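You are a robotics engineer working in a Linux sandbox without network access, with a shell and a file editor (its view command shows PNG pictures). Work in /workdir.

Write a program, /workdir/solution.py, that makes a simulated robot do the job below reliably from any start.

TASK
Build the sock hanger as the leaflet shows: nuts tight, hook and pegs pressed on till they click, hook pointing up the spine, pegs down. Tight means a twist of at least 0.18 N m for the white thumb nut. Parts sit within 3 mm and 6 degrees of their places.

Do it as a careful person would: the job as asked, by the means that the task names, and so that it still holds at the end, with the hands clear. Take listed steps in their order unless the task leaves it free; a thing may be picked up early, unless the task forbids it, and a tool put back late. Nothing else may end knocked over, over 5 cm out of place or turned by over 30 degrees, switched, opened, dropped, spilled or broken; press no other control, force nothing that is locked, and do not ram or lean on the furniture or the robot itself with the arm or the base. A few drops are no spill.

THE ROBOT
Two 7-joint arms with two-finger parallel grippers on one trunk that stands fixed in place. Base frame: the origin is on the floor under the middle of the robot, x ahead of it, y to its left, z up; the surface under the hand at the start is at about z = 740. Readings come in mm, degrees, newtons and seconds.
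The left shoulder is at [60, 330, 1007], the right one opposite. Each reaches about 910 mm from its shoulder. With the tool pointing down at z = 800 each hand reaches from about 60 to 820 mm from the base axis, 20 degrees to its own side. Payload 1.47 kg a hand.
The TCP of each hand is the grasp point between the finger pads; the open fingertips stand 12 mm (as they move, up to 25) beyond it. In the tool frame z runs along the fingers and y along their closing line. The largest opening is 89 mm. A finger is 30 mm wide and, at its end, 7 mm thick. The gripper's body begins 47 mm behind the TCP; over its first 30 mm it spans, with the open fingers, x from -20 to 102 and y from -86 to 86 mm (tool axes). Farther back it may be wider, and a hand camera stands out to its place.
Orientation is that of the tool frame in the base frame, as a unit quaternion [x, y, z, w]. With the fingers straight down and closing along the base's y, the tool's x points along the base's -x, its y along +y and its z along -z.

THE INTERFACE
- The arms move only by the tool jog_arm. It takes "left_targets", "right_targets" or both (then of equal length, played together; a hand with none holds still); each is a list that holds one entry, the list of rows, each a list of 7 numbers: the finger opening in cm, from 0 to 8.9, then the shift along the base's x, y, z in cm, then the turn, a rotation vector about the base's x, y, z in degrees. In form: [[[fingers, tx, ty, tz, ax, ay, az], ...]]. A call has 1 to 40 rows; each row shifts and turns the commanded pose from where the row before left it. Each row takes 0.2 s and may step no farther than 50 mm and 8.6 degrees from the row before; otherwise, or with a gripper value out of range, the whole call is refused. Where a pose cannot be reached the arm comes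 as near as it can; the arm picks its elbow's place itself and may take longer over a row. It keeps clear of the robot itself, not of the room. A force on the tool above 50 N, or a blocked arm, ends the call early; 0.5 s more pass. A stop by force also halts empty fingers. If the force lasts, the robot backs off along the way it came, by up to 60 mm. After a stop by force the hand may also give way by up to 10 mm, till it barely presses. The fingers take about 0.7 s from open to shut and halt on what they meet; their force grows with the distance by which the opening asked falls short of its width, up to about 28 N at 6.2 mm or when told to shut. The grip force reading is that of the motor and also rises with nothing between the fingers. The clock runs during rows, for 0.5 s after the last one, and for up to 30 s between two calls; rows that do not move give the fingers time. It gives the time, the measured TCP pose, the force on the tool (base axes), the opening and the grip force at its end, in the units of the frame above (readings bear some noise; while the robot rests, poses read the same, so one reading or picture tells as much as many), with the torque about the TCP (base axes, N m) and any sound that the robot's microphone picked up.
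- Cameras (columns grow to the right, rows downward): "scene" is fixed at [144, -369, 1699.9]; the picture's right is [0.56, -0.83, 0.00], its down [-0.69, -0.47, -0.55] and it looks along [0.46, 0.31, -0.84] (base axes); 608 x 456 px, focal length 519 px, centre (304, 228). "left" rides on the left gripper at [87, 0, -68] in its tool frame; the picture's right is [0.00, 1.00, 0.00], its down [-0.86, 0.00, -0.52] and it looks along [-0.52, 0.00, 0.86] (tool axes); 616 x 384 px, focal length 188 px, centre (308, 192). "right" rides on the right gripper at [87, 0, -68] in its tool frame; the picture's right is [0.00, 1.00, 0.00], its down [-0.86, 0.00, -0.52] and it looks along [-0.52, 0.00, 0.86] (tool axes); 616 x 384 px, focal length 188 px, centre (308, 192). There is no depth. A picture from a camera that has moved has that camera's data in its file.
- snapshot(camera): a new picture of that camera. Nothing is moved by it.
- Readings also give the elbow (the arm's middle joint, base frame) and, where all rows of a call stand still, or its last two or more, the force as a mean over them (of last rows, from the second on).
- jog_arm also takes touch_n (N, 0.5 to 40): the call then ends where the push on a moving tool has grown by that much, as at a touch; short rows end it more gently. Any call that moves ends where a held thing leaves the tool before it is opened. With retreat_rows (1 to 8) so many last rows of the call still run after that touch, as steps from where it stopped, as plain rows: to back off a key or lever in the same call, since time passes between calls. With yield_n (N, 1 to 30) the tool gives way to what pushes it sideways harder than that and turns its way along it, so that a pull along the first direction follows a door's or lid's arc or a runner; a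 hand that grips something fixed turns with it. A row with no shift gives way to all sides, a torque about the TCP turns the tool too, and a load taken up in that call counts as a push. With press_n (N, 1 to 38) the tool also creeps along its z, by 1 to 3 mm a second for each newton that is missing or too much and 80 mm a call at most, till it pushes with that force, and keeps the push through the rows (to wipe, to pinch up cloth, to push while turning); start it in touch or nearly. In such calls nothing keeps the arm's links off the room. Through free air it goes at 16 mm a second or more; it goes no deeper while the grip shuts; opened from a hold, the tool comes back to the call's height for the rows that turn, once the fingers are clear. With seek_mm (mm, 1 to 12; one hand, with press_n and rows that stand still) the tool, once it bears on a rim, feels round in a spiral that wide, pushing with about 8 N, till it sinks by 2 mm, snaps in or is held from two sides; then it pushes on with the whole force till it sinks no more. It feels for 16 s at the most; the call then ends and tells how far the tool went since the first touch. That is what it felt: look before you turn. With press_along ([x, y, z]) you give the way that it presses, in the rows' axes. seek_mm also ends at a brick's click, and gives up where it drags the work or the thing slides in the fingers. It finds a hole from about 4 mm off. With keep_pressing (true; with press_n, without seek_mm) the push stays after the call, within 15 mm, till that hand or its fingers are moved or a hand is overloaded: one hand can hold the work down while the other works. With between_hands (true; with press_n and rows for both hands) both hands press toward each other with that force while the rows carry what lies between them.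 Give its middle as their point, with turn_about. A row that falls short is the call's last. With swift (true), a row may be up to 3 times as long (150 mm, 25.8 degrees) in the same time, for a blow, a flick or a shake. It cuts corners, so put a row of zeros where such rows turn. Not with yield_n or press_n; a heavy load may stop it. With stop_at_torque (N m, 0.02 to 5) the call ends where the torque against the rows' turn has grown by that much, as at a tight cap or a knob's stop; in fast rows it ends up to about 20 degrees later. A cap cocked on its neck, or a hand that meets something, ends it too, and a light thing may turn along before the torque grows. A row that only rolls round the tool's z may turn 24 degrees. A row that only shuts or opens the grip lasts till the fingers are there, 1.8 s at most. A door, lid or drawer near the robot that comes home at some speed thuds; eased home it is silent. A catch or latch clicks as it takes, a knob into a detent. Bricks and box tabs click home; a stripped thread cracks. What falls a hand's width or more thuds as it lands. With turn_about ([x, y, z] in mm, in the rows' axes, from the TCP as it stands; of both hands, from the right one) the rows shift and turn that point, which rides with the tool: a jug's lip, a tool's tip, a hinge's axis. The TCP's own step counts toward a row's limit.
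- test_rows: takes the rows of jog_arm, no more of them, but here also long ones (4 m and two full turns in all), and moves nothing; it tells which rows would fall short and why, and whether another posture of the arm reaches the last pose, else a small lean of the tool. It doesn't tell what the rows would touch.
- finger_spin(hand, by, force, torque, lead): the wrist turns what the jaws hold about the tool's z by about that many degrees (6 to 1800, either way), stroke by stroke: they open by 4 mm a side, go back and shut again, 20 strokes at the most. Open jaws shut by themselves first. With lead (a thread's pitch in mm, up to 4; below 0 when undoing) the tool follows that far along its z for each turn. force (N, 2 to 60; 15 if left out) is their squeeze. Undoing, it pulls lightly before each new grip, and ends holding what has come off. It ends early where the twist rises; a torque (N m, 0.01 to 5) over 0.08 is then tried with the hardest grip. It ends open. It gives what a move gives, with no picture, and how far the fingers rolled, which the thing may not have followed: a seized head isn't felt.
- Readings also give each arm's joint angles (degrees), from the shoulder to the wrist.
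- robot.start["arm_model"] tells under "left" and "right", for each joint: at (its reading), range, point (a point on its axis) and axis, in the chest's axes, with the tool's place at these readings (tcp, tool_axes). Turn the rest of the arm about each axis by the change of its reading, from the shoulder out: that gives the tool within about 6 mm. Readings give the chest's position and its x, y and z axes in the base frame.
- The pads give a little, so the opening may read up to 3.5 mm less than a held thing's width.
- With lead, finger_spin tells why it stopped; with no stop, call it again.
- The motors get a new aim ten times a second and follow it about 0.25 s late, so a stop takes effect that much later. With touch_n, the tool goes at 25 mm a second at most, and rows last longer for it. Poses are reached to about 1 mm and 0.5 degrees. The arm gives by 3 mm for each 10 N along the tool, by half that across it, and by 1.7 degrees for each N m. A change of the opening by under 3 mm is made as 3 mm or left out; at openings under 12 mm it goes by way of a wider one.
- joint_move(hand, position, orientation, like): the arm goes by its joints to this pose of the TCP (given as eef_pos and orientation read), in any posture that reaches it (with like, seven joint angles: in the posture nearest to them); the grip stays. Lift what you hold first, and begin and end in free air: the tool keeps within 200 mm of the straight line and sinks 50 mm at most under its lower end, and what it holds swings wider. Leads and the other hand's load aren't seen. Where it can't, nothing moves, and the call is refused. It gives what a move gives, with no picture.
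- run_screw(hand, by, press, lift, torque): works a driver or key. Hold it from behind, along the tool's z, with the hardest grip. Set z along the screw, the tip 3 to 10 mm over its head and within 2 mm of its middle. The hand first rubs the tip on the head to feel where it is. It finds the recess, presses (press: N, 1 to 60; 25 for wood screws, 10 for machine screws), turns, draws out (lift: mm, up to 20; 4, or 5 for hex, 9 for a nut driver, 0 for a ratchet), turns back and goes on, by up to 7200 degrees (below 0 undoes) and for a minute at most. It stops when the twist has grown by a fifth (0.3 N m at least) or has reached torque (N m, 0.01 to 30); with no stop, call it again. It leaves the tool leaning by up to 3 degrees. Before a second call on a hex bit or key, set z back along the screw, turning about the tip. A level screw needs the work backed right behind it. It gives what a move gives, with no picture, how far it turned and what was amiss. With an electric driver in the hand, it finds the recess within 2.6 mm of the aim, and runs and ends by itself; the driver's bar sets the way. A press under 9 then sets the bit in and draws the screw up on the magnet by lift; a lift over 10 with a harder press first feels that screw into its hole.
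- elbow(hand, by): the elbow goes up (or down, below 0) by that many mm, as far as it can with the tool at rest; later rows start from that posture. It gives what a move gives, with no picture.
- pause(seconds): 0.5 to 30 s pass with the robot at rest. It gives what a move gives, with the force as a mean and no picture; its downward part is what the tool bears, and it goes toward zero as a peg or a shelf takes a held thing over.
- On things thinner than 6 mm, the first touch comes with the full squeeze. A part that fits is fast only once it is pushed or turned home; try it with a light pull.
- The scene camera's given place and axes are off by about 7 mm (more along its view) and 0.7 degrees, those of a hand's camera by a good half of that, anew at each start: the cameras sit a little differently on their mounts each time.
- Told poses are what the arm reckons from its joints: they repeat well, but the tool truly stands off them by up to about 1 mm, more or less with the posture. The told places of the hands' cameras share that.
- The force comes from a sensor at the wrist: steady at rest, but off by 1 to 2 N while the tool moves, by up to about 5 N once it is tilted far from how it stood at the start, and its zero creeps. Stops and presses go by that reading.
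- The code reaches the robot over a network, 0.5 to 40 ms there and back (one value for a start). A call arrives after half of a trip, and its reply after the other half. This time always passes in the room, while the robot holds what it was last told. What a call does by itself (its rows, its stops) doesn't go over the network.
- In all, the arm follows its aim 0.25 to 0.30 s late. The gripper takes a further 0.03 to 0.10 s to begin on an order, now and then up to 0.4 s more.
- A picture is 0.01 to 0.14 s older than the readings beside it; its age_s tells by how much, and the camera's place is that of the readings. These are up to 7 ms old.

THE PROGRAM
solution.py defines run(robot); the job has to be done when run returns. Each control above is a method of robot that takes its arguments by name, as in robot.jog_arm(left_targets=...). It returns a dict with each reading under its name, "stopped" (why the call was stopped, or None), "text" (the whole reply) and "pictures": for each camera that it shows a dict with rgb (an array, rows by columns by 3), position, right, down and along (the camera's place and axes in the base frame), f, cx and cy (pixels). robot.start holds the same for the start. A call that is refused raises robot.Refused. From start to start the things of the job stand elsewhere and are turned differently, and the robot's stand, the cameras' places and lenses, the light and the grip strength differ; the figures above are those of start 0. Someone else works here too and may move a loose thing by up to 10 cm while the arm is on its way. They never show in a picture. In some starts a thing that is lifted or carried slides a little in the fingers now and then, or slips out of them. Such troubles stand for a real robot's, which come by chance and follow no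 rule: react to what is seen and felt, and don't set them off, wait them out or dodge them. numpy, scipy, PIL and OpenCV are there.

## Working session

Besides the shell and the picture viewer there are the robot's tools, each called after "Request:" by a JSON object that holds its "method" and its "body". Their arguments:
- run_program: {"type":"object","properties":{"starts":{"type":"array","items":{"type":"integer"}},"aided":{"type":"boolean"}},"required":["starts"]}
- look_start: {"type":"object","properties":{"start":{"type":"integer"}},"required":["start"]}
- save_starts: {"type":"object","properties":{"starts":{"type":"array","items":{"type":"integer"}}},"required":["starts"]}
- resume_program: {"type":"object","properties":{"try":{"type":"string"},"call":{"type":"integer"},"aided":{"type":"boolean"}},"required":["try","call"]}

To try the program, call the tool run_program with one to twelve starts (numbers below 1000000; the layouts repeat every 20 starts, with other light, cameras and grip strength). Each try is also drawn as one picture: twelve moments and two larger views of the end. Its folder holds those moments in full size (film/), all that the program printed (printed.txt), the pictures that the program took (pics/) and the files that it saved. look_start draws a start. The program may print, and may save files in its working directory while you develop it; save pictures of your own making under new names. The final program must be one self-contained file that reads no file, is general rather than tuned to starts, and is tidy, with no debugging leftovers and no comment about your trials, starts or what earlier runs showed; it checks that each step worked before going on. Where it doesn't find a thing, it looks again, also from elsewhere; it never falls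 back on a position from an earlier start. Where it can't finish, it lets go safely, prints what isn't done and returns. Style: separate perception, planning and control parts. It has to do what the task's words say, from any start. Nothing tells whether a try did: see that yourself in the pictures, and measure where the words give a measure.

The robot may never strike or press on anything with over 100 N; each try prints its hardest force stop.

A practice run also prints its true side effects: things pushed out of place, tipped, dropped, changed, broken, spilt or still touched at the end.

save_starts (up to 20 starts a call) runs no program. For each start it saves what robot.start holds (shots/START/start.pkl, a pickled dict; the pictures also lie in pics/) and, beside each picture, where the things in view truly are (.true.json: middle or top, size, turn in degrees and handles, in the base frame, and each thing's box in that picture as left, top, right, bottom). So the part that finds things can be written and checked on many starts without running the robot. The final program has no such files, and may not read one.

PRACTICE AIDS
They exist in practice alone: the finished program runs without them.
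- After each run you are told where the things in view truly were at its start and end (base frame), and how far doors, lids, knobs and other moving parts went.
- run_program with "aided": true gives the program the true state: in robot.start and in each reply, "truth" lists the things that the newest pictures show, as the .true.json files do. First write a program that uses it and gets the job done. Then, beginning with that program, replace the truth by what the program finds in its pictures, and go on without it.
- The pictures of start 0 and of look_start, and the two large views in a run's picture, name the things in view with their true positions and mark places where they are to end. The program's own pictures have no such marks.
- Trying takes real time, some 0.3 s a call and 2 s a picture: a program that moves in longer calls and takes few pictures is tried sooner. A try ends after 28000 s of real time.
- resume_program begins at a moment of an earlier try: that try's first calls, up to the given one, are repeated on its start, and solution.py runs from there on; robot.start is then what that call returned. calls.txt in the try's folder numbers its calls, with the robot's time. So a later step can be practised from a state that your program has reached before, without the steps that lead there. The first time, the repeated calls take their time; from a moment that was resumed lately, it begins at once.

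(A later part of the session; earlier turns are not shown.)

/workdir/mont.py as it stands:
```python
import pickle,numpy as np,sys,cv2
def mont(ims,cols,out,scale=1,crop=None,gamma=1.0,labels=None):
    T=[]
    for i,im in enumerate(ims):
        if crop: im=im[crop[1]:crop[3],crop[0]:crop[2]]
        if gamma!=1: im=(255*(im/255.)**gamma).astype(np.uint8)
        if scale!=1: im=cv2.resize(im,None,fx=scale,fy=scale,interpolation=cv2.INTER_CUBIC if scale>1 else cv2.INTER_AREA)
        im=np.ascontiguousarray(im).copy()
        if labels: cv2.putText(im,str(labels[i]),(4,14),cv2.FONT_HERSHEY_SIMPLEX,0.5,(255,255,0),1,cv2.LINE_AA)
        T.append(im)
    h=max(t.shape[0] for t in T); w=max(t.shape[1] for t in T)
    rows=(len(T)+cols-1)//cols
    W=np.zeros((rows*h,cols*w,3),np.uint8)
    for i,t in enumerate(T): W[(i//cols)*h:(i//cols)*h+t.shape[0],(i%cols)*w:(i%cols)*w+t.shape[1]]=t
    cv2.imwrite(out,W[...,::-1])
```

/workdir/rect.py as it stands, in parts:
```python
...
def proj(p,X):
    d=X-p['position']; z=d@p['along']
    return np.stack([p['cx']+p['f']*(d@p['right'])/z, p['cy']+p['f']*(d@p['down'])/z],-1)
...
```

View /workdir/v/a.png

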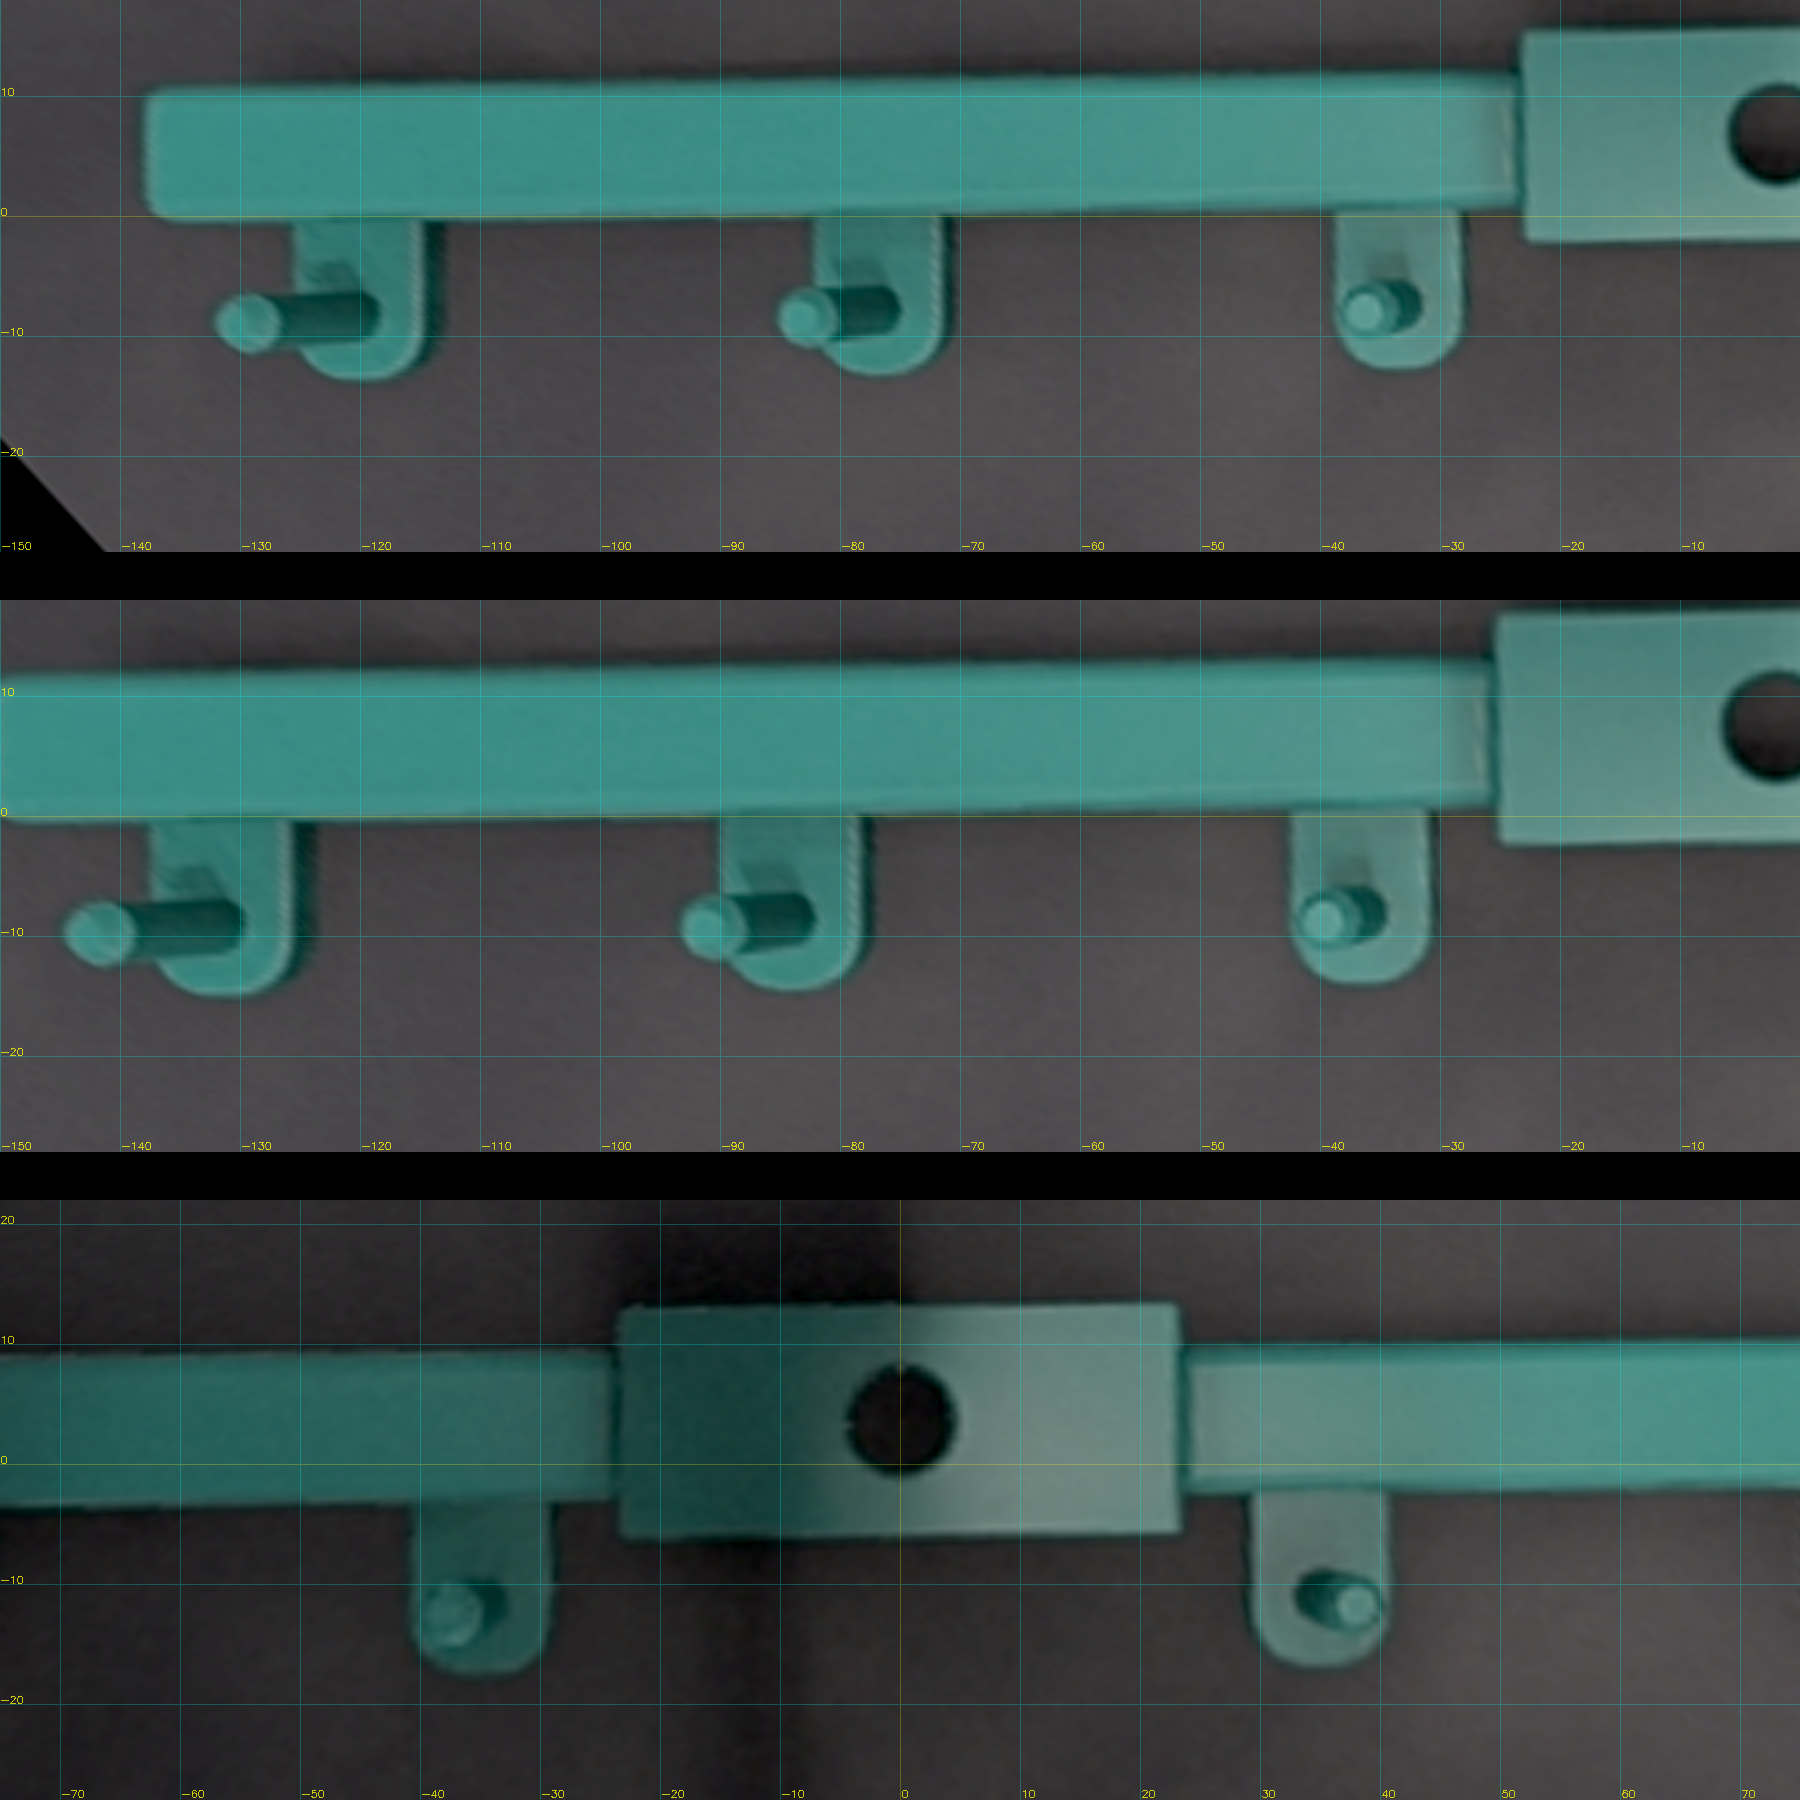

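View /workdir/v/b.png

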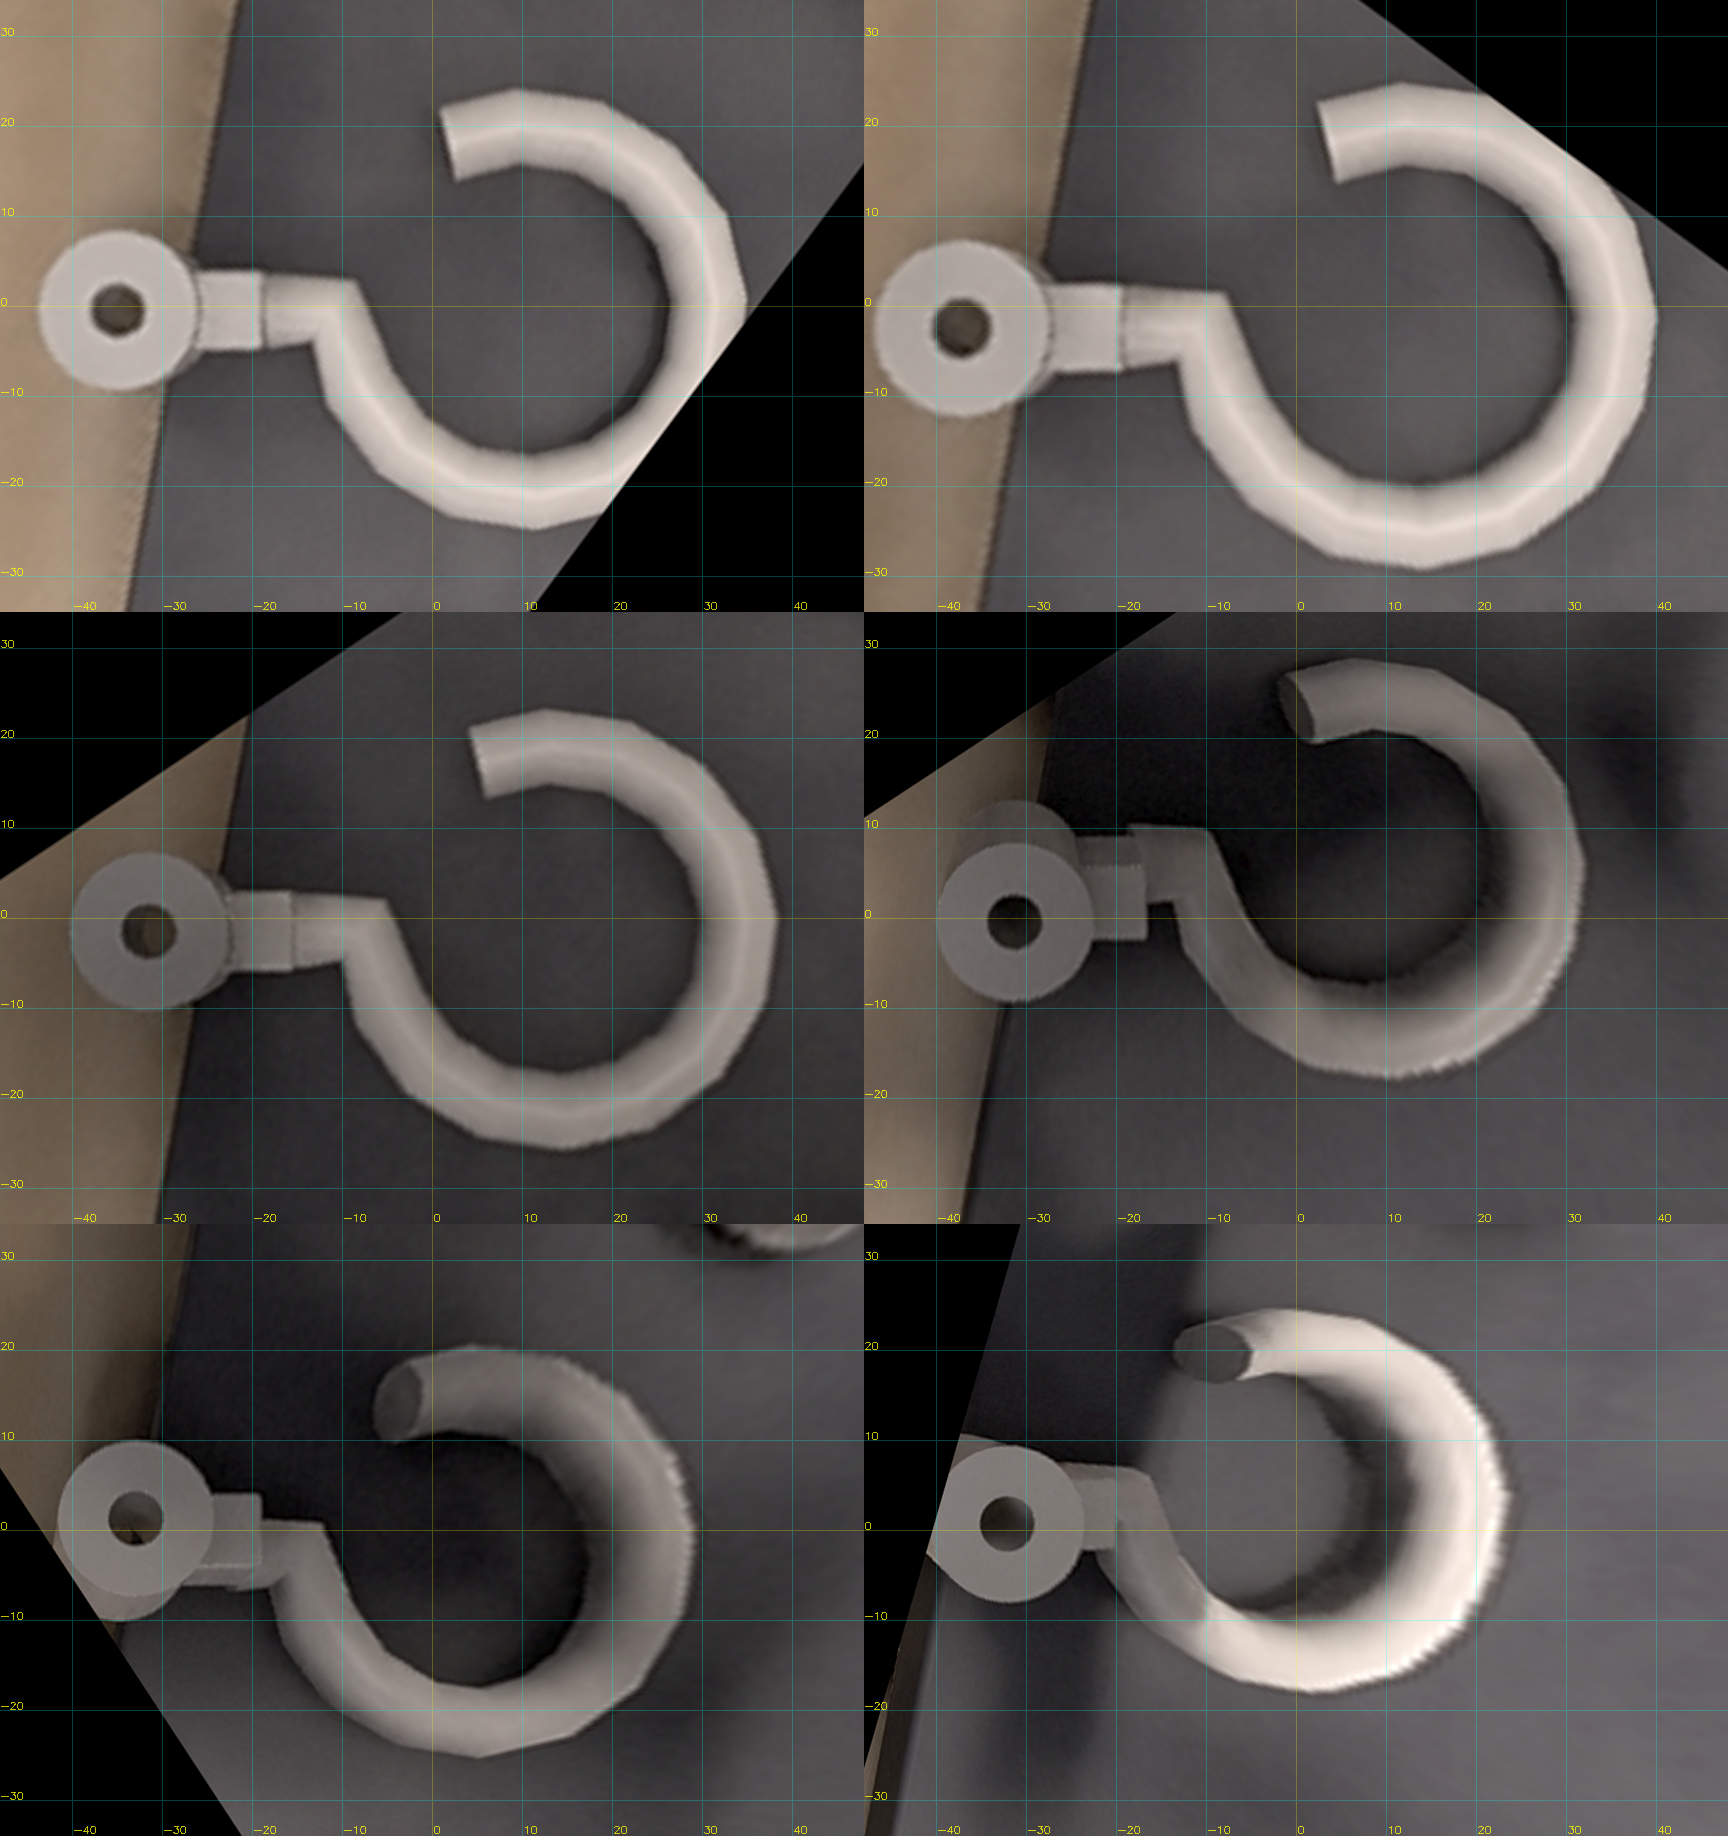

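View /workdir/v/c.png

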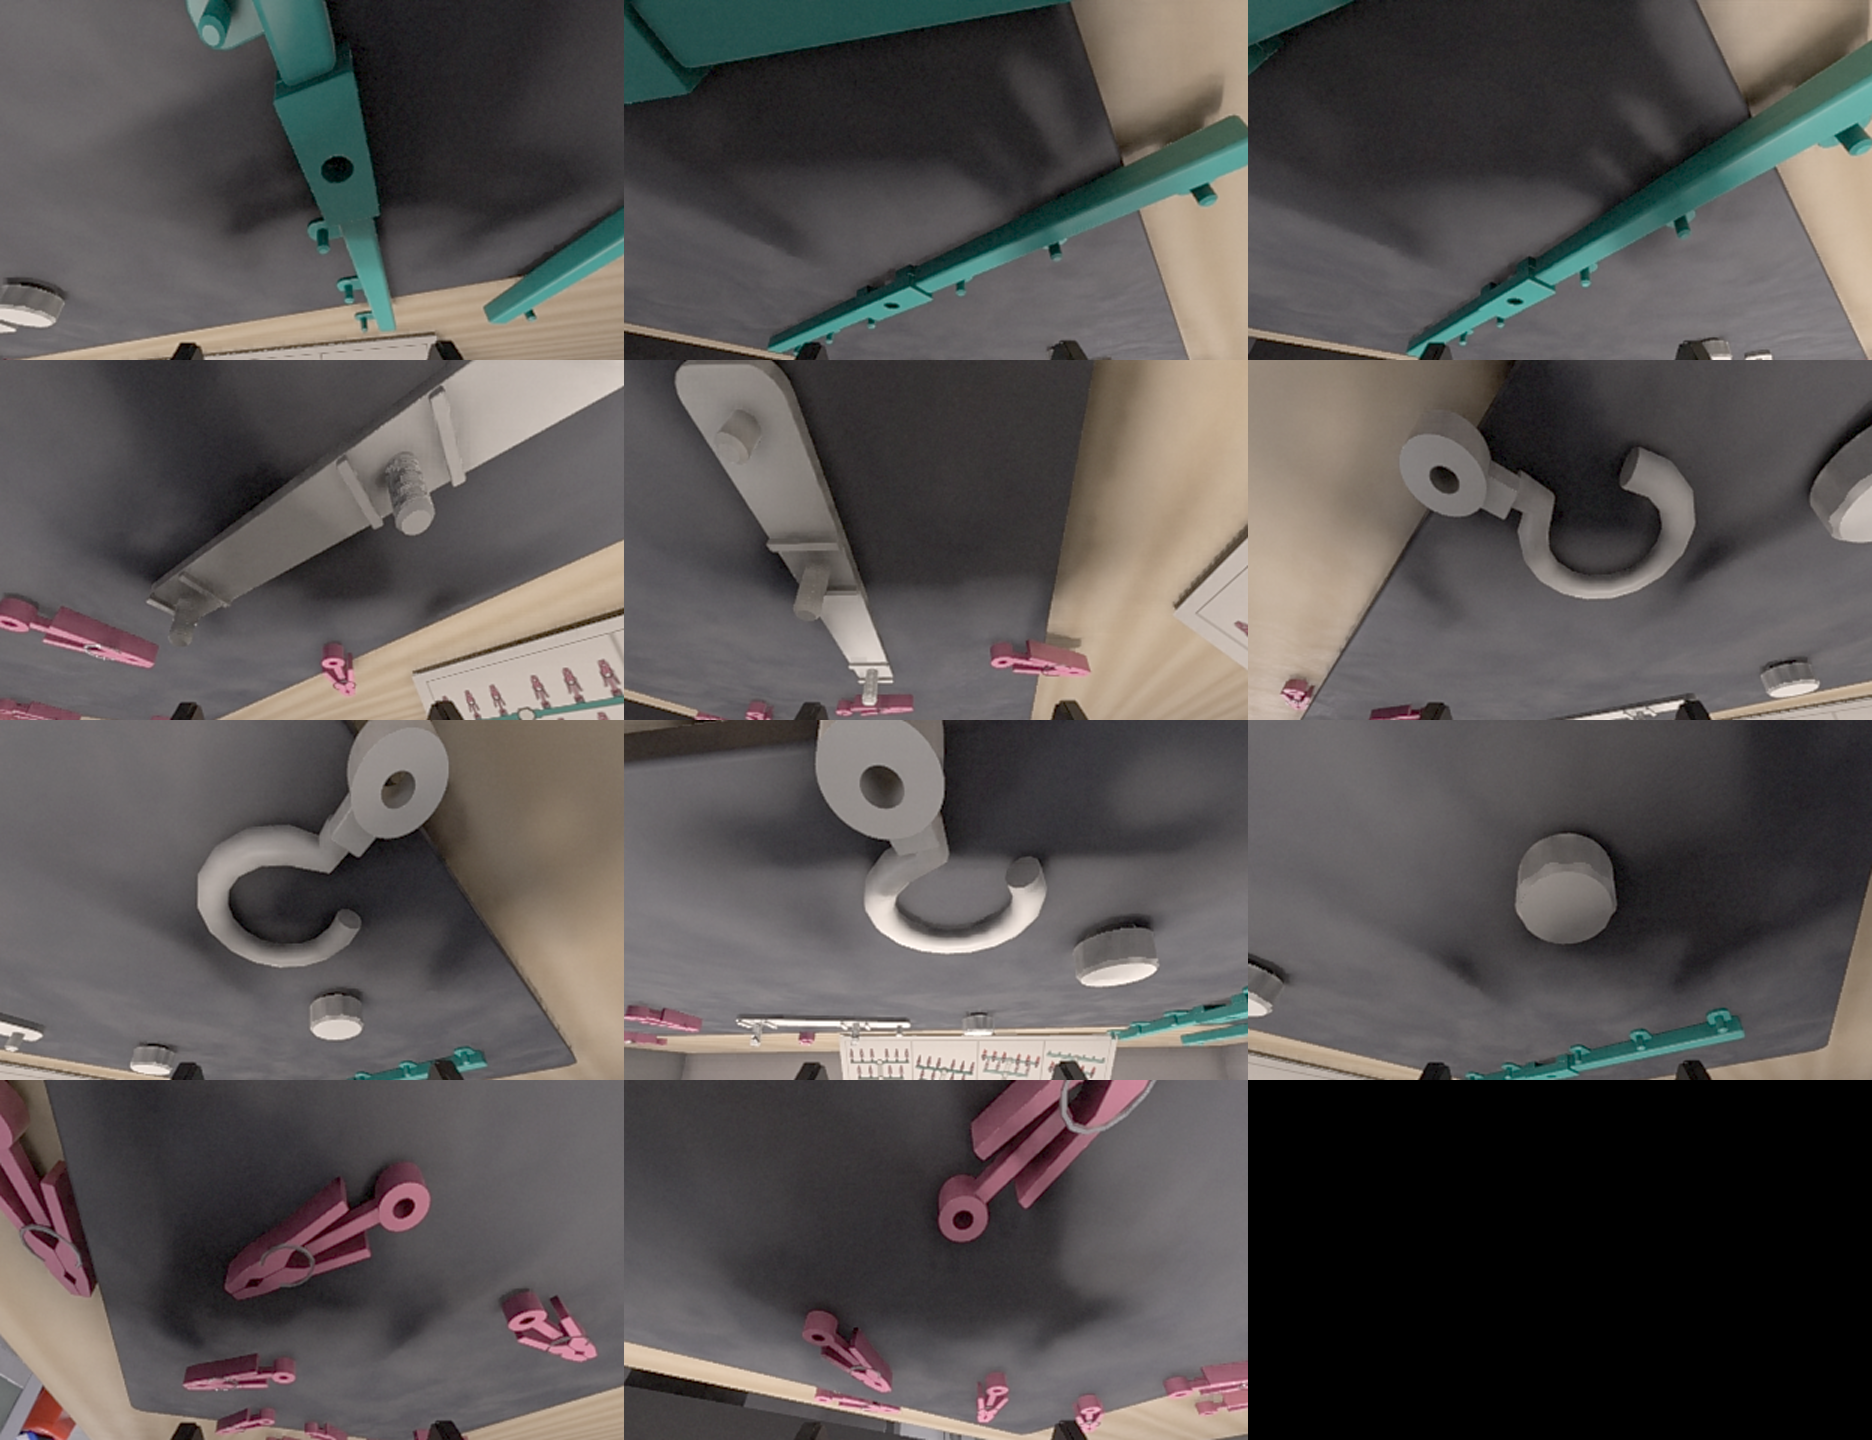

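```bash
cd /workdir; cat > vis.py <<'EOF'
import numpy as np, cv2
from scipy.spatial import ConvexHull
from scipy.spatial.transform import Rotation as Rot

def prism(outline, z0, z1, shade=1.0):
    o = np.asarray(outline, float)
    return np.vstack([np.c_[o, np.full(len(o), z)] for z in (z0, z1)]), shade
def box(x0, x1, y0, y1, z0, z1, shade=1.0):
    return prism([(x0, y0), (x1, y0), (x1, y1), (x0, y1)], z0, z1, shade)
def arc(x, y, r, a0=0.0, a1=360.0, n=16):
    a = np.radians(np.linspace(a0, a1, n, endpoint=abs(a1 - a0) < 360))
    return np.c_[x + r * np.cos(a), y + r * np.sin(a)]
def lathe(x, y, profile, n=16, shade=1.0):
    return np.vstack([np.c_[arc(x, y, r * (1 + 3.3 / n**2), n=n), np.full(n, z)] for r, z in profile]), shade
def hole(x, y, r, z):
    return lathe(x, y, [(r, z - 0.5), (r, z + 0.02)], shade=0.0)
def tube(path, z, r, n=12):
    path = np.asarray(path, float)
    d = np.diff(path, axis=0); d /= np.linalg.norm(d, axis=1)[:, None]
    t = np.vstack([d[:1], d[:-1] + d[1:], d[-1:]]); t /= np.linalg.norm(t, axis=1)[:, None]
    ring = arc(0, 0, r, n=n)
    rings = [np.c_[p[0] - ring[:, 0] * q[1], p[1] + ring[:, 0] * q[0], z + ring[:, 1]] for p, q in zip(path, t)]
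    return [(np.vstack(rings[i:i + 2]), 1.0) for i in range(len(d))]

class Shape:
    def __init__(self, colour, solids, spacing=1.5):
        self.colour, self.solids = colour, solids
        planes, first, shade, rows = [], [], [], []
        base = 0
        for verts, tone in solids:
            hull = ConvexHull(verts)
            eq = hull.equations
            first.append(len(planes))
            own = eq[np.unique(eq.round(3), axis=0, return_index=True)[1]]
            planes += list(own); shade += [tone] * len(own)
            for f, (tri, near) in enumerate(zip(hull.simplices, hull.neighbors)):
                for k, g in enumerate(near):
                    if g > f and eq[f, :3] @ eq[g, :3] < 0.9995:
                        i, j = np.delete(tri, k)
                        length = np.linalg.norm(verts[i] - verts[j])
                        n = max(1, round(length / spacing))
                        rows += [(base + i, base + j, (m + .5) / n, length / n, *eq[f, :3], *eq[g, :3]) for m in range(n)]
            base += len(verts)
        self.planes, self.first, self.shade = np.array(planes), np.array(first), np.array(shade)
        self.owner = np.searchsorted(self.first, np.arange(len(planes)), 'right') - 1
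        self.verts = np.vstack([v for v, _ in solids])
        rows = np.array(rows)
        self.ij, self.t = rows[:, :2].astype(int), rows[:, 2:3]
        a, b = self.verts[self.ij[:, 0]], self.verts[self.ij[:, 1]]
        self.points = a + (b - a) * self.t
        self.tangent = (b - a) / np.linalg.norm(b - a, axis=1)[:, None]
        self.length, self.n1, self.n2 = rows[:, 3], rows[:, 4:7], rows[:, 7:10]
        self.sharp = (self.n1 * self.n2).sum(1) < 0.75

    def cast(self, eye, dirs):
        """distance to the first hit and the plane hit"""
        num = -(self.planes[:, :3] @ eye + self.planes[:, 3]).astype(np.float32)
        den = dirs.astype(np.float32) @ self.planes[:, :3].T.astype(np.float32)
        den[den == 0] = 1e-9
        t = num / den
        enter = np.where(den < 0, t, -np.inf)
        t0 = np.maximum.reduceat(enter, self.first, axis=1)
        t1 = np.minimum.reduceat(np.where(den > 0, t, np.inf), self.first, axis=1)
        t0[(t0 > t1) | (t0 < 0)] = np.inf
        solid = t0.argmin(1)
        plane = np.where(self.owner == solid[:, None], enter, -np.inf).argmax(1)
        return t0.min(1), plane

    def edges(self, eye, up):
        """visible edge samples: index, side vector (towards the darker side or the background), outline flag"""
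        ray = self.points - eye
        dist = np.linalg.norm(ray, axis=1); ray /= dist[:, None]
        f1, f2 = (ray * self.n1).sum(1) < 0, (ray * self.n2).sum(1) < 0
        i = np.flatnonzero((f1 != f2) | (f1 & self.sharp))
        side = np.cross(ray[i], self.tangent[i]); size = np.linalg.norm(side, axis=1)
        i, side, size = i[size > .3], side[size > .3], size[size > .3]
        side /= size[:, None]
        eps = (0.25 / dist[i])[:, None]
        t, plane = self.cast(eye, np.vstack([ray[i] + side * eps, ray[i] - side * eps]))
        tone = self.shade[plane] * (0.4 + 0.6 * np.clip(self.planes[plane, :3] @ up, 0, 1))
        tone = np.where(np.isfinite(t), tone, -1).reshape(2, -1)
        t = t.reshape(2, -1)
        ok = (t.min(0) > dist[i] - 1.6) & (t.min(0) < dist[i] + 3) & (np.abs(tone[0] - tone[1]) > 0.3)
        side *= np.sign(tone[1] - tone[0])[:, None]
        return i[ok], side[ok], (tone.min(0) < 0)[ok], (self.length[i] * size)[ok]

def rounded(x0, x1, y0, y1, r, n=5):
    return np.vstack([arc(x1 - r, y1 - r, r, 0, 90, n), arc(x0 + r, y1 - r, r, 90, 180, n), arc(x0 + r, y0 + r, r, 180, 270, n), arc(x1 - r, y0 + r, r, 270, 360, n)])

DIM = dict(
 spine=dict(w=11, l=78, t=4, r=6, s1=26, s2=-64, rib0=9.5, rib1=12.5, ribz=7, sr=4, sz=27, sc=1.2, py=68, pr=2.7, pz=16.5),
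 bar=dict(hx=22, hy=9, hz=14, nx=11.5, nz=5, hr=4.3, by=6, bz=12, tw=6, ty=-21, tz=3, py=-15.5, pr=2.2, pz=13, half=144, p0=36, p1=132),
 peg=dict(er=6, hr=2.5, ez0=3, ez=12, sw=2, sz0=3, sz=9, sy=-26, hy=-11.7, hx0=6.1, hx1=9, bz=11, ky=-28, kx0=3.3, my=-39, mx=5.6, jy=-47, jx=5.3, ty=-56.5, tx=3.1, vy=-34.3, ry=-33.8, rr=7, rz=11.5),
 hook=dict(er=9, hr=3, ez0=4, ez=16, nw=4.5, ny=17, nz=12, nz0=4, tr=4.3, tz=4.3, cy=48, R=22.5, a0=-88, a1=202),
 nut=dict(r=13.7, h=16.5, r1=12.3, z=18))

def spine(d):
    S = [prism(rounded(-d['w'], d['w'], -d['l'], d['l'], d['r']), 0, d['t'])]
    for y in (d['s1'], d['s2']):
        S += [box(-d['w'], d['w'], y + k * d['rib0'], y + k * d['rib1'], 2, d['ribz']) for k in (-1, 1)]
        S += [lathe(0, y, [(d['sr'], 2), (d['sr'], d['sz'] - d['sc']), (d['sr'] - d['sc'], d['sz'])])]
    return S + [lathe(0, d['py'], [(d['pr'], 2), (d['pr'], d['pz'] - 1), (d['pr'] - .8, d['pz'])], n=12)]
def bar(d, n=3):
    S = [box(-d['hx'], d['hx'], -d['hy'], d['hy'], d['nz'], d['hz']), hole(0, 0, d['hr'], d['hz'])]
    for k in (-1, 1):
        S.append(box(k * d['nx'], k * d['hx'], -d['hy'], d['hy'], 0, d['nz'] + 1))
        sec = rounded(-d['by'], d['by'], 0, d['bz'], 1.5, 2)
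        S.append((np.vstack([np.c_[np.full(len(sec), k * x), sec] for x in (20, d['half'])]), 1.0))
        for x in k * np.linspace(d['p0'], d['p1'], n):
            r = 5
            S.append(prism(np.vstack([[(x - d['tw'], -4), (x + d['tw'], -4)], arc(x - d['tw'] + r, d['ty'] + r, r, 180, 270, 4), arc(x + d['tw'] - r, d['ty'] + r, r, 270, 360, 4)]), 0, d['tz']))
            S.append(lathe(x, d['py'], [(d['pr'], 2), (d['pr'], d['pz'] - .5)], n=12))
    return S
def peg(d):
    S = [lathe(0, 0, [(d['er'], d['ez0']), (d['er'], d['ez'])]), hole(0, 0, d['hr'], d['ez']), box(-d['sw'], d['sw'], d['sy'], -5, d['sz0'], d['sz'])]
    for k in (-1, 1):
        S.append(prism([(k * d['hx0'], d['hy']), (k * d['hx1'], d['hy']), (k * d['mx'], d['my']), (k * d['kx0'], d['ky'])], 0, d['bz']))
        S.append(prism([(k * d['kx0'], d['ky']), (k * d['mx'], d['my']), (k * d['jx'], d['jy']), (k * d['tx'], d['ty']), (-k * .1, d['ty']), (-k * .1, d['vy'])], 0, d['bz']))
    return S
def hook(d):
    path = np.vstack([[(0, 15)], arc(0, d['cy'], d['R'], d['a0'], d['a1'], 13)])
    return [lathe(0, 0, [(d['er'], d['ez0']), (d['er'], d['ez'])], n=20), hole(0, 0, d['hr'], d['ez']), box(-d['nw'], d['nw'], 7, d['ny'], d['nz0'], d['nz'])] + tube(path, d['tz'], d['tr'])
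def nut(d):
    return [lathe(0, 0, [(d['r'], 0), (d['r'], d['h']), (d['r1'], d['z'])], n=24)]

def T(p, R=np.eye(3)):
    M = np.eye(4); M[:3, :3] = R; M[:3, 3] = p; return M
def flat(x, y, z, yaw):
    return T((x, y, z), Rot.from_euler('z', yaw, degrees=True).as_matrix())
def apply(M, P): return P @ M[:3, :3].T + M[:3, 3]
def twist(v): return T(v[:3], Rot.from_rotvec(v[3:]).as_matrix())

class View:
    def __init__(self, pic):
        self.rgb = pic['rgb']; self.f = pic['f']; self.c = np.array([pic['cx'] - .5, pic['cy'] - .5])
        u, _, vt = np.linalg.svd(np.c_[pic['right'], pic['down'], pic['along']])
        self.told = T(pic['position'], u @ vt)
        self.pose = self.told.copy()
        im = self.rgb.astype(np.float32)
        r, g, b = im[..., 0], im[..., 1], im[..., 2]
        self.lum = np.log(im.mean(2) + 12)
        mag = (r + b - 2 * g) / (cv2.GaussianBlur(im.sum(2), (0, 0), 3) + 30) * 4
        self.sig = dict(pink=mag, teal=-mag, white=np.log(b + 12))
        self.mask = np.ones(im.shape[:2], np.float32)
    def project(self, P):
        q = (P - self.pose[:3, 3]) @ self.pose[:3, :3]
        return self.c + self.f * q[..., :2] / q[..., 2:], q

def sample(img, uv):
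    uv = uv.astype(np.float32)
    return cv2.remap(img, uv[..., 0], uv[..., 1], cv2.INTER_CUBIC, borderMode=cv2.BORDER_REPLICATE)

def match(shape, pose, view, reach):
    eye = apply(np.linalg.inv(pose), view.pose[:3, 3])
    i, side, outline, length = shape.edges(eye, pose[2, :3])
    P = apply(pose, shape.points[i])
    uv, q = view.project(P)
    h, w = view.lum.shape
    ok = (q[:, 2] > 20) & (uv[:, 0] > 3) & (uv[:, 0] < w - 4) & (uv[:, 1] > 3) & (uv[:, 1] < h - 4)
    ok[ok] = view.mask[uv[ok, 1].round().astype(int), uv[ok, 0].round().astype(int)] > 0
    if ok.sum() < 5: return None
    i, side, outline, length, P, uv, q = (a[ok] for a in (i, side, outline, length, P, uv, q))
    tan = view.project(P + 0.1 * shape.tangent[i] @ pose[:3, :3].T)[0] - uv
    n = np.c_[-tan[:, 1], tan[:, 0]]; n /= np.linalg.norm(n, axis=1)[:, None]
    n *= np.sign(((view.project(P + 0.1 * side @ pose[:3, :3].T)[0] - uv) * n).sum(1))[:, None]
    s = np.arange(-reach - 1.5, reach + 1.51, .5)
    at = uv[:, None] + s[:, None] * n[:, None]
    prof = np.where(outline[:, None], sample(view.sig[shape.colour], at), sample(view.lum, at))
    g = prof[:, :-4] + prof[:, 1:-3] - prof[:, 3:-1] - prof[:, 4:]
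    g /= 2; s = s[2:-2]
    peak = (g[:, 1:-1] >= g[:, :-2]) & (g[:, 1:-1] > g[:, 2:])
    val = np.where(peak, g[:, 1:-1], 0) * np.exp(-0.5 * (s[1:-1] / reach) ** 2)
    k = val.argmax(1) + 1; r = np.arange(len(k))
    a, b, c = g[r, k - 1], g[r, k], g[r, k + 1]
    off = s[k] + np.clip(0.25 * (a - c) / np.minimum(a - 2 * b + c, -1e-6), -.25, .25)
    strength = np.where(val.max(1) > 0, b, 0)
    px = np.minimum(length * view.f / q[:, 2], 2)
    grad = view.f / q[:, 2:] * np.c_[n, -(n * q[:, :2]).sum(1) / q[:, 2]]
    return dict(i=i, P=P, q=q, uv=uv, n=n, off=off, w=np.clip((strength - .04) / .2, 0, 1), px=px, grad=grad, outline=outline)

def overlay(items, view, s=4, pad=12):
    ms = [m for m in (match(sh, po, view, 1.5) for sh, po in items) if m]
    if not ms: return np.zeros((10, 10, 3), np.uint8)
    uv = np.vstack([m['uv'] for m in ms])
    x0, y0 = np.maximum(uv.min(0) - pad, 0).astype(int); x1, y1 = (uv.max(0) + pad).astype(int)
    im = (255 * (view.rgb[y0:y1, x0:x1] / 255.) ** .65).astype(np.uint8)
    if s < 0: s = -s / max(im.shape[:2])
    im = cv2.resize(im, None, fx=s, fy=s, interpolation=cv2.INTER_CUBIC)
    for m in ms:
        for p, o, w, ol in zip(m['uv'], m['off'], m['w'], m['outline']):
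            c = ((0, 255, 0) if ol else (0, 200, 255)) if w > .2 and abs(o) < .8 else (255, 0, 0)
            cv2.circle(im, tuple((((p - (x0, y0) + .5) * s - .5) * 8).round().astype(int)), 9, c, -1, cv2.LINE_AA, 3)
    return im
EOF
cat > dimfit.py <<'EOF'
from vis import *
import pickle, copy
from mont import mont
MAKE=dict(spine=spine,bar=bar,peg=peg,hook=hook,nut=nut,short=lambda d:bar(d,2))
COL=dict(spine='white',bar='teal',short='teal',peg='pink',hook='white',nut='white')
def bundle(views, objs, dims, free, cam=None, reaches=(8,6,4,3,2,2,1.5,1.5,1.5), start_free=4, verbose=True, pervw=0.15):
    """objs: list of [kind, pose, view indices, tilt_sigma]"""
    cam=np.zeros(6) if cam is None else cam
    names=[(k,n) for k in free for n in free[k]]
    dv=np.zeros((len(views),3))
    for it,reach in enumerate(reaches):
        sh={k:Shape(COL[k],MAKE[k](dims[k])) for k in {o[0] for o in objs}}
        dP={}
        for k,n in names:
            d=dict(dims[k]); d[n]+=.01
            V=(np.vstack([v for v,_ in MAKE[k](d)])-sh[k].verts)/.01
            dP[k,n]=V[sh[k].ij[:,0]]*(1-sh[k].t)+V[sh[k].ij[:,1]]*sh[k].t
        N=6+6*len(objs)+len(names)+3*len(views)
        H=np.zeros((N,N)); g=np.zeros(N); res=[]
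        for v,e in zip(views,dv): v.pose=T(e)@v.told@twist(cam)
        for oi,(k,pose,vi,ts) in enumerate(objs):
            for j in vi:
                v=views[j]; m=match(sh[k],pose,v,reach)
                if m is None: continue
                w=m['w']*m['px']/(1+(m['off']/(reach*.3))**2)**2
                J=np.zeros((len(w),N))
                J[:,:3]=-m['grad']; J[:,3:6]=-np.cross(m['q'],m['grad'])
                gw=m['grad']@v.pose[:3,:3].T
                o=6+6*oi
                J[:,o:o+3]=gw; J[:,o+3:o+6]=np.cross(m['P']-pose[:3,3],gw)
                if it>=start_free:
                    for ni,(kk,n) in enumerate(names):
                        if kk==k: J[:,6+6*len(objs)+ni]=(gw*(dP[k,n][m['i']]@pose[:3,:3].T)).sum(1)
                o=6+6*len(objs)+len(names)+3*j; J[:,o:o+3]=-gw
                H+=J.T@(J*w[:,None]); g+=J.T@(w*m['off']); res.append(np.c_[m['off'],m['w']])
            o=6+6*oi
            tilt=np.cross(pose[:3,2],[0,0,1])
            H[o+3,o+3]+=1/ts**2; H[o+4,o+4]+=1/ts**2; g[o+3:o+5]+=tilt[:2]/ts**2
            H[o+5,o+5]+=1e3
        o=6+6*len(objs)+len(names)
        H[np.arange(o,N),np.arange(o,N)]+=1/pervw**2; g[o:]-=dv.ravel()/pervw**2
        H+=np.eye(N)*1.0
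        x=np.linalg.solve(H,g)
        cam=cam+x[:6]; dv+=x[o:].reshape(-1,3)
        for oi,ob in enumerate(objs):
            d=x[6+6*oi:12+6*oi]; P=ob[1]
            ob[1]=T(P[:3,3]+d[:3],Rot.from_rotvec(d[3:]).as_matrix()@P[:3,:3])
        for ni,(k,n) in enumerate(names): dims[k][n]+=x[6+6*len(objs)+ni]
        r=np.vstack(res)
        if verbose: print(it,'med',np.median(abs(r[r[:,1]>.3,0])).round(3),'cam',cam[:3].round(2),np.degrees(cam[3:]).round(2))
    for v,e in zip(views,dv): v.pose=T(e)@v.told@twist(cam)
    for ob in objs: print(ob[0],ob[1][:3,3].round(2),Rot.from_matrix(ob[1][:3,:3]).as_euler('xyz',degrees=True).round(2))
    for k in free: print(k,{n:round(float(dims[k][n]),2) for n in dims[k]})
    if verbose: print('dv',{j:tuple(e.round(1).tolist()) for j,e in enumerate(dv) if abs(e).max()>0})
    return cam,{k:Shape(COL[k],MAKE[k](dims[k])) for k in {o[0] for o in objs}}
def mk(l):
    v=View(l); v.mask[222:]=0; return v
if __name__=='__main__':
    L=pickle.load(open('runs/003_start0/log.pkl','rb'))
    views=[mk(l) for l in L]
    off=lambda c,yaw,d: flat(*c,yaw)@T(d)
    objs=[['spine',flat(680,2,750,-13),[8,9,10,11,12,13,14,17,24,27],1e-3],
          ['bar',off((653,326,750),-2,(0,5.5,0)),[24,25,32,33,34,35,36,37],1e-3],
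          ['peg',off((524,-125,750),-34,(0,25,0)),[41,42,43,44,45,46],1e-3],
          ['hook',off((490,125,750),-79,(0,-33,0)),[18,19,20,21,22,23,26,27,28],1e-3],
          ['nut',flat(537,191,750,0),[24,25,26,27,28,18,20,30],1e-3]]
    dims=copy.deepcopy(DIM)
    free={k:[n for n in dims[k]] for k in dims}
    free['spine'].remove('t'); free['peg'].remove('bz'); free['bar'].remove('hz'); free['hook'].remove('ez'); free['nut'].remove('z')
    cam,sh=bundle(views,objs,dims,free,reaches=(8,6,4,3,3,3,2,2,1.5,1.5,1.5,1.5,1.5))
    pickle.dump((cam,dims,objs),open('fit0.pkl','wb'))
    for k,pose,vi,_ in objs:
        mont([overlay([(sh[k],pose)],views[j],-600) for j in vi[:9]],3,f'v/o_{k}.png')
EOF
time python3 dimfit.py
```

```text
0 med 2.003 cam [-0.86 -0.63 -0.64] [0.02 0.03 0.27]
1 med 0.979 cam [-1.23 -0.94 -0.84] [-0.    0.05  0.4 ]
2 med 0.587 cam [-1.29 -0.98 -1.  ] [-0.01  0.04  0.43]
3 med 0.464 cam [-1.32 -0.96 -1.13] [-0.02  0.04  0.44]
4 med 0.434 cam [-1.29 -0.6  -1.79] [0.02 0.01 0.44]
5 med 0.314 cam [-1.22 -0.35 -2.15] [ 0.05 -0.03  0.44]
6 med 0.263 cam [-1.18 -0.22 -2.32] [ 0.07 -0.05  0.44]
7 med 0.246 cam [-1.16 -0.14 -2.46] [ 0.08 -0.07  0.44]
8 med 0.226 cam [-1.16 -0.06 -2.64] [ 0.07 -0.07  0.44]
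9 med 0.223 cam [-1.16  0.02 -2.8 ] [ 0.07 -0.07  0.44]
10 med 0.22 cam [-1.16  0.08 -2.93] [ 0.06 -0.07  0.45]
11 med 0.215 cam [-1.17  0.11 -3.01] [ 0.06 -0.08  0.45]
12 med 0.213 cam [-1.17  0.12 -3.05] [ 0.05 -0.08  0.46]
spine [679.17   1.1  750.73] [-0.00e+00 -1.00e-02 -1.29e+01]
bar [652.48 331.13 749.63] [-0.02  0.02 -1.82]
peg [ 538.34 -103.99  750.25] [-1.000e-02  0.000e+00 -3.422e+01]
hook [456.67 118.33 749.31] [ -0.     0.   -79.31]
nut [536.36 190.19 752.93] [-0.   -0.    0.66]
spine {'w': 11.12, 'l': 78.41, 't': 4.0, 'r': 6.17, 's1': 26.72, 's2': -62.71, 'rib0': 8.91, 'rib1': 12.96, 'ribz': 7.48, 'sr': 3.52, 'sz': 26.76, 'sc': 1.76, 'py': 68.6, 'pr': 2.76, 'pz': 16.75}
bar {'hx': 22.04, 'hy': 9.23, 'hz': 14.0, 'nx': 12.04, 'nz': 5.0, 'hr': 4.31, 'by': 6.07, 'bz': 11.71, 'tw': 6.04, 'ty': -21.19, 'tz': 1.96, 'py': -15.07, 'pr': 2.43, 'pz': 11.73, 'half': 143.72, 'p0': 36.25, 'p1': 134.37}
peg {'er': 6.31, 'hr': 2.38, 'ez0': 2.41, 'ez': 11.25, 'sw': 2.32, 'sz0': 4.52, 'sz': 9.21, 'sy': -26.44, 'hy': -11.8, 'hx0': 6.39, 'hx1': 9.75, 'bz': 11.0, 'ky': -30.78, 'kx0': 3.35, 'my': -37.59, 'mx': 6.11, 'jy': -47.39, 'jx': 5.93, 'ty': -58.02, 'tx': 3.33, 'vy': -36.45, 'ry': -33.8, 'rr': 7.0, 'rz': 11.5}
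hook {'er': 9.07, 'hr': 3.07, 'ez0': 5.83, 'ez': 16.0, 'nw': 4.57, 'ny': 15.89, 'nz': 12.67, 'nz0': 6.56, 'tr': 4.66, 'tz': 4.88, 'cy': 47.72, 'R': 22.99, 'a0': -89.56, 'a1': 204.53}
nut {'r': 13.49, 'h': 16.19, 'r1': 10.38, 'z': 18.0}
dv {8: (0.1, 0.0, 0.0), 9: (-0.1, 0.0, 0.0), 10: (-0.3, 0.2, 0.1), 11: (-0.0, -0.1, 0.1), 12: (0.1, 0.1, -0.0), 13: (0.1, 0.0, -0.1), 14: (0.2, -0.1, -0.2), 17: (0.0, -0.2, 0.1), 18: (0.1, 0.2, -0.0), 19: (0.2, 0.2, -0.1), 20: (-0.1, 0.2, -0.0), 21: (-0.3, -0.2, -0.0), 22: (0.1, -0.4, -0.0), 23: (0.1, -0.1, 0.2), 24: (-0.0, 0.0, 0.0), 25: (-0.0, -0.0, -0.0), 26: (-0.0, 0.1, -0.0), 27: (-0.0, -0.1, 0.0), 28: (-0.1, 0.1, 0.0), 30: (-0.0, -0.0, -0.0), 32: (-0.0, 0.6, -0.1), 33: (0.2, -0.3, -0.0), 34: (-0.3, -0.1, -0.1), 35: (0.1, 0.2, 0.1), 36: (0.1, -0.2, 0.0), 37: (-0.0, -0.1, 0.0), 41: (0.1, -0.0, 0.0), 42: (0.0, -0.3, -0.0), 43: (-0.2, 0.2, -0.1), 44: (0.1, -0.1, -0.0), 45: (0.1, 0.2, 0.0), 46: (-0.0, 0.0, 0.1)}
real	0m6.367s
user	0m9.696s
sys	0m0.953s
```

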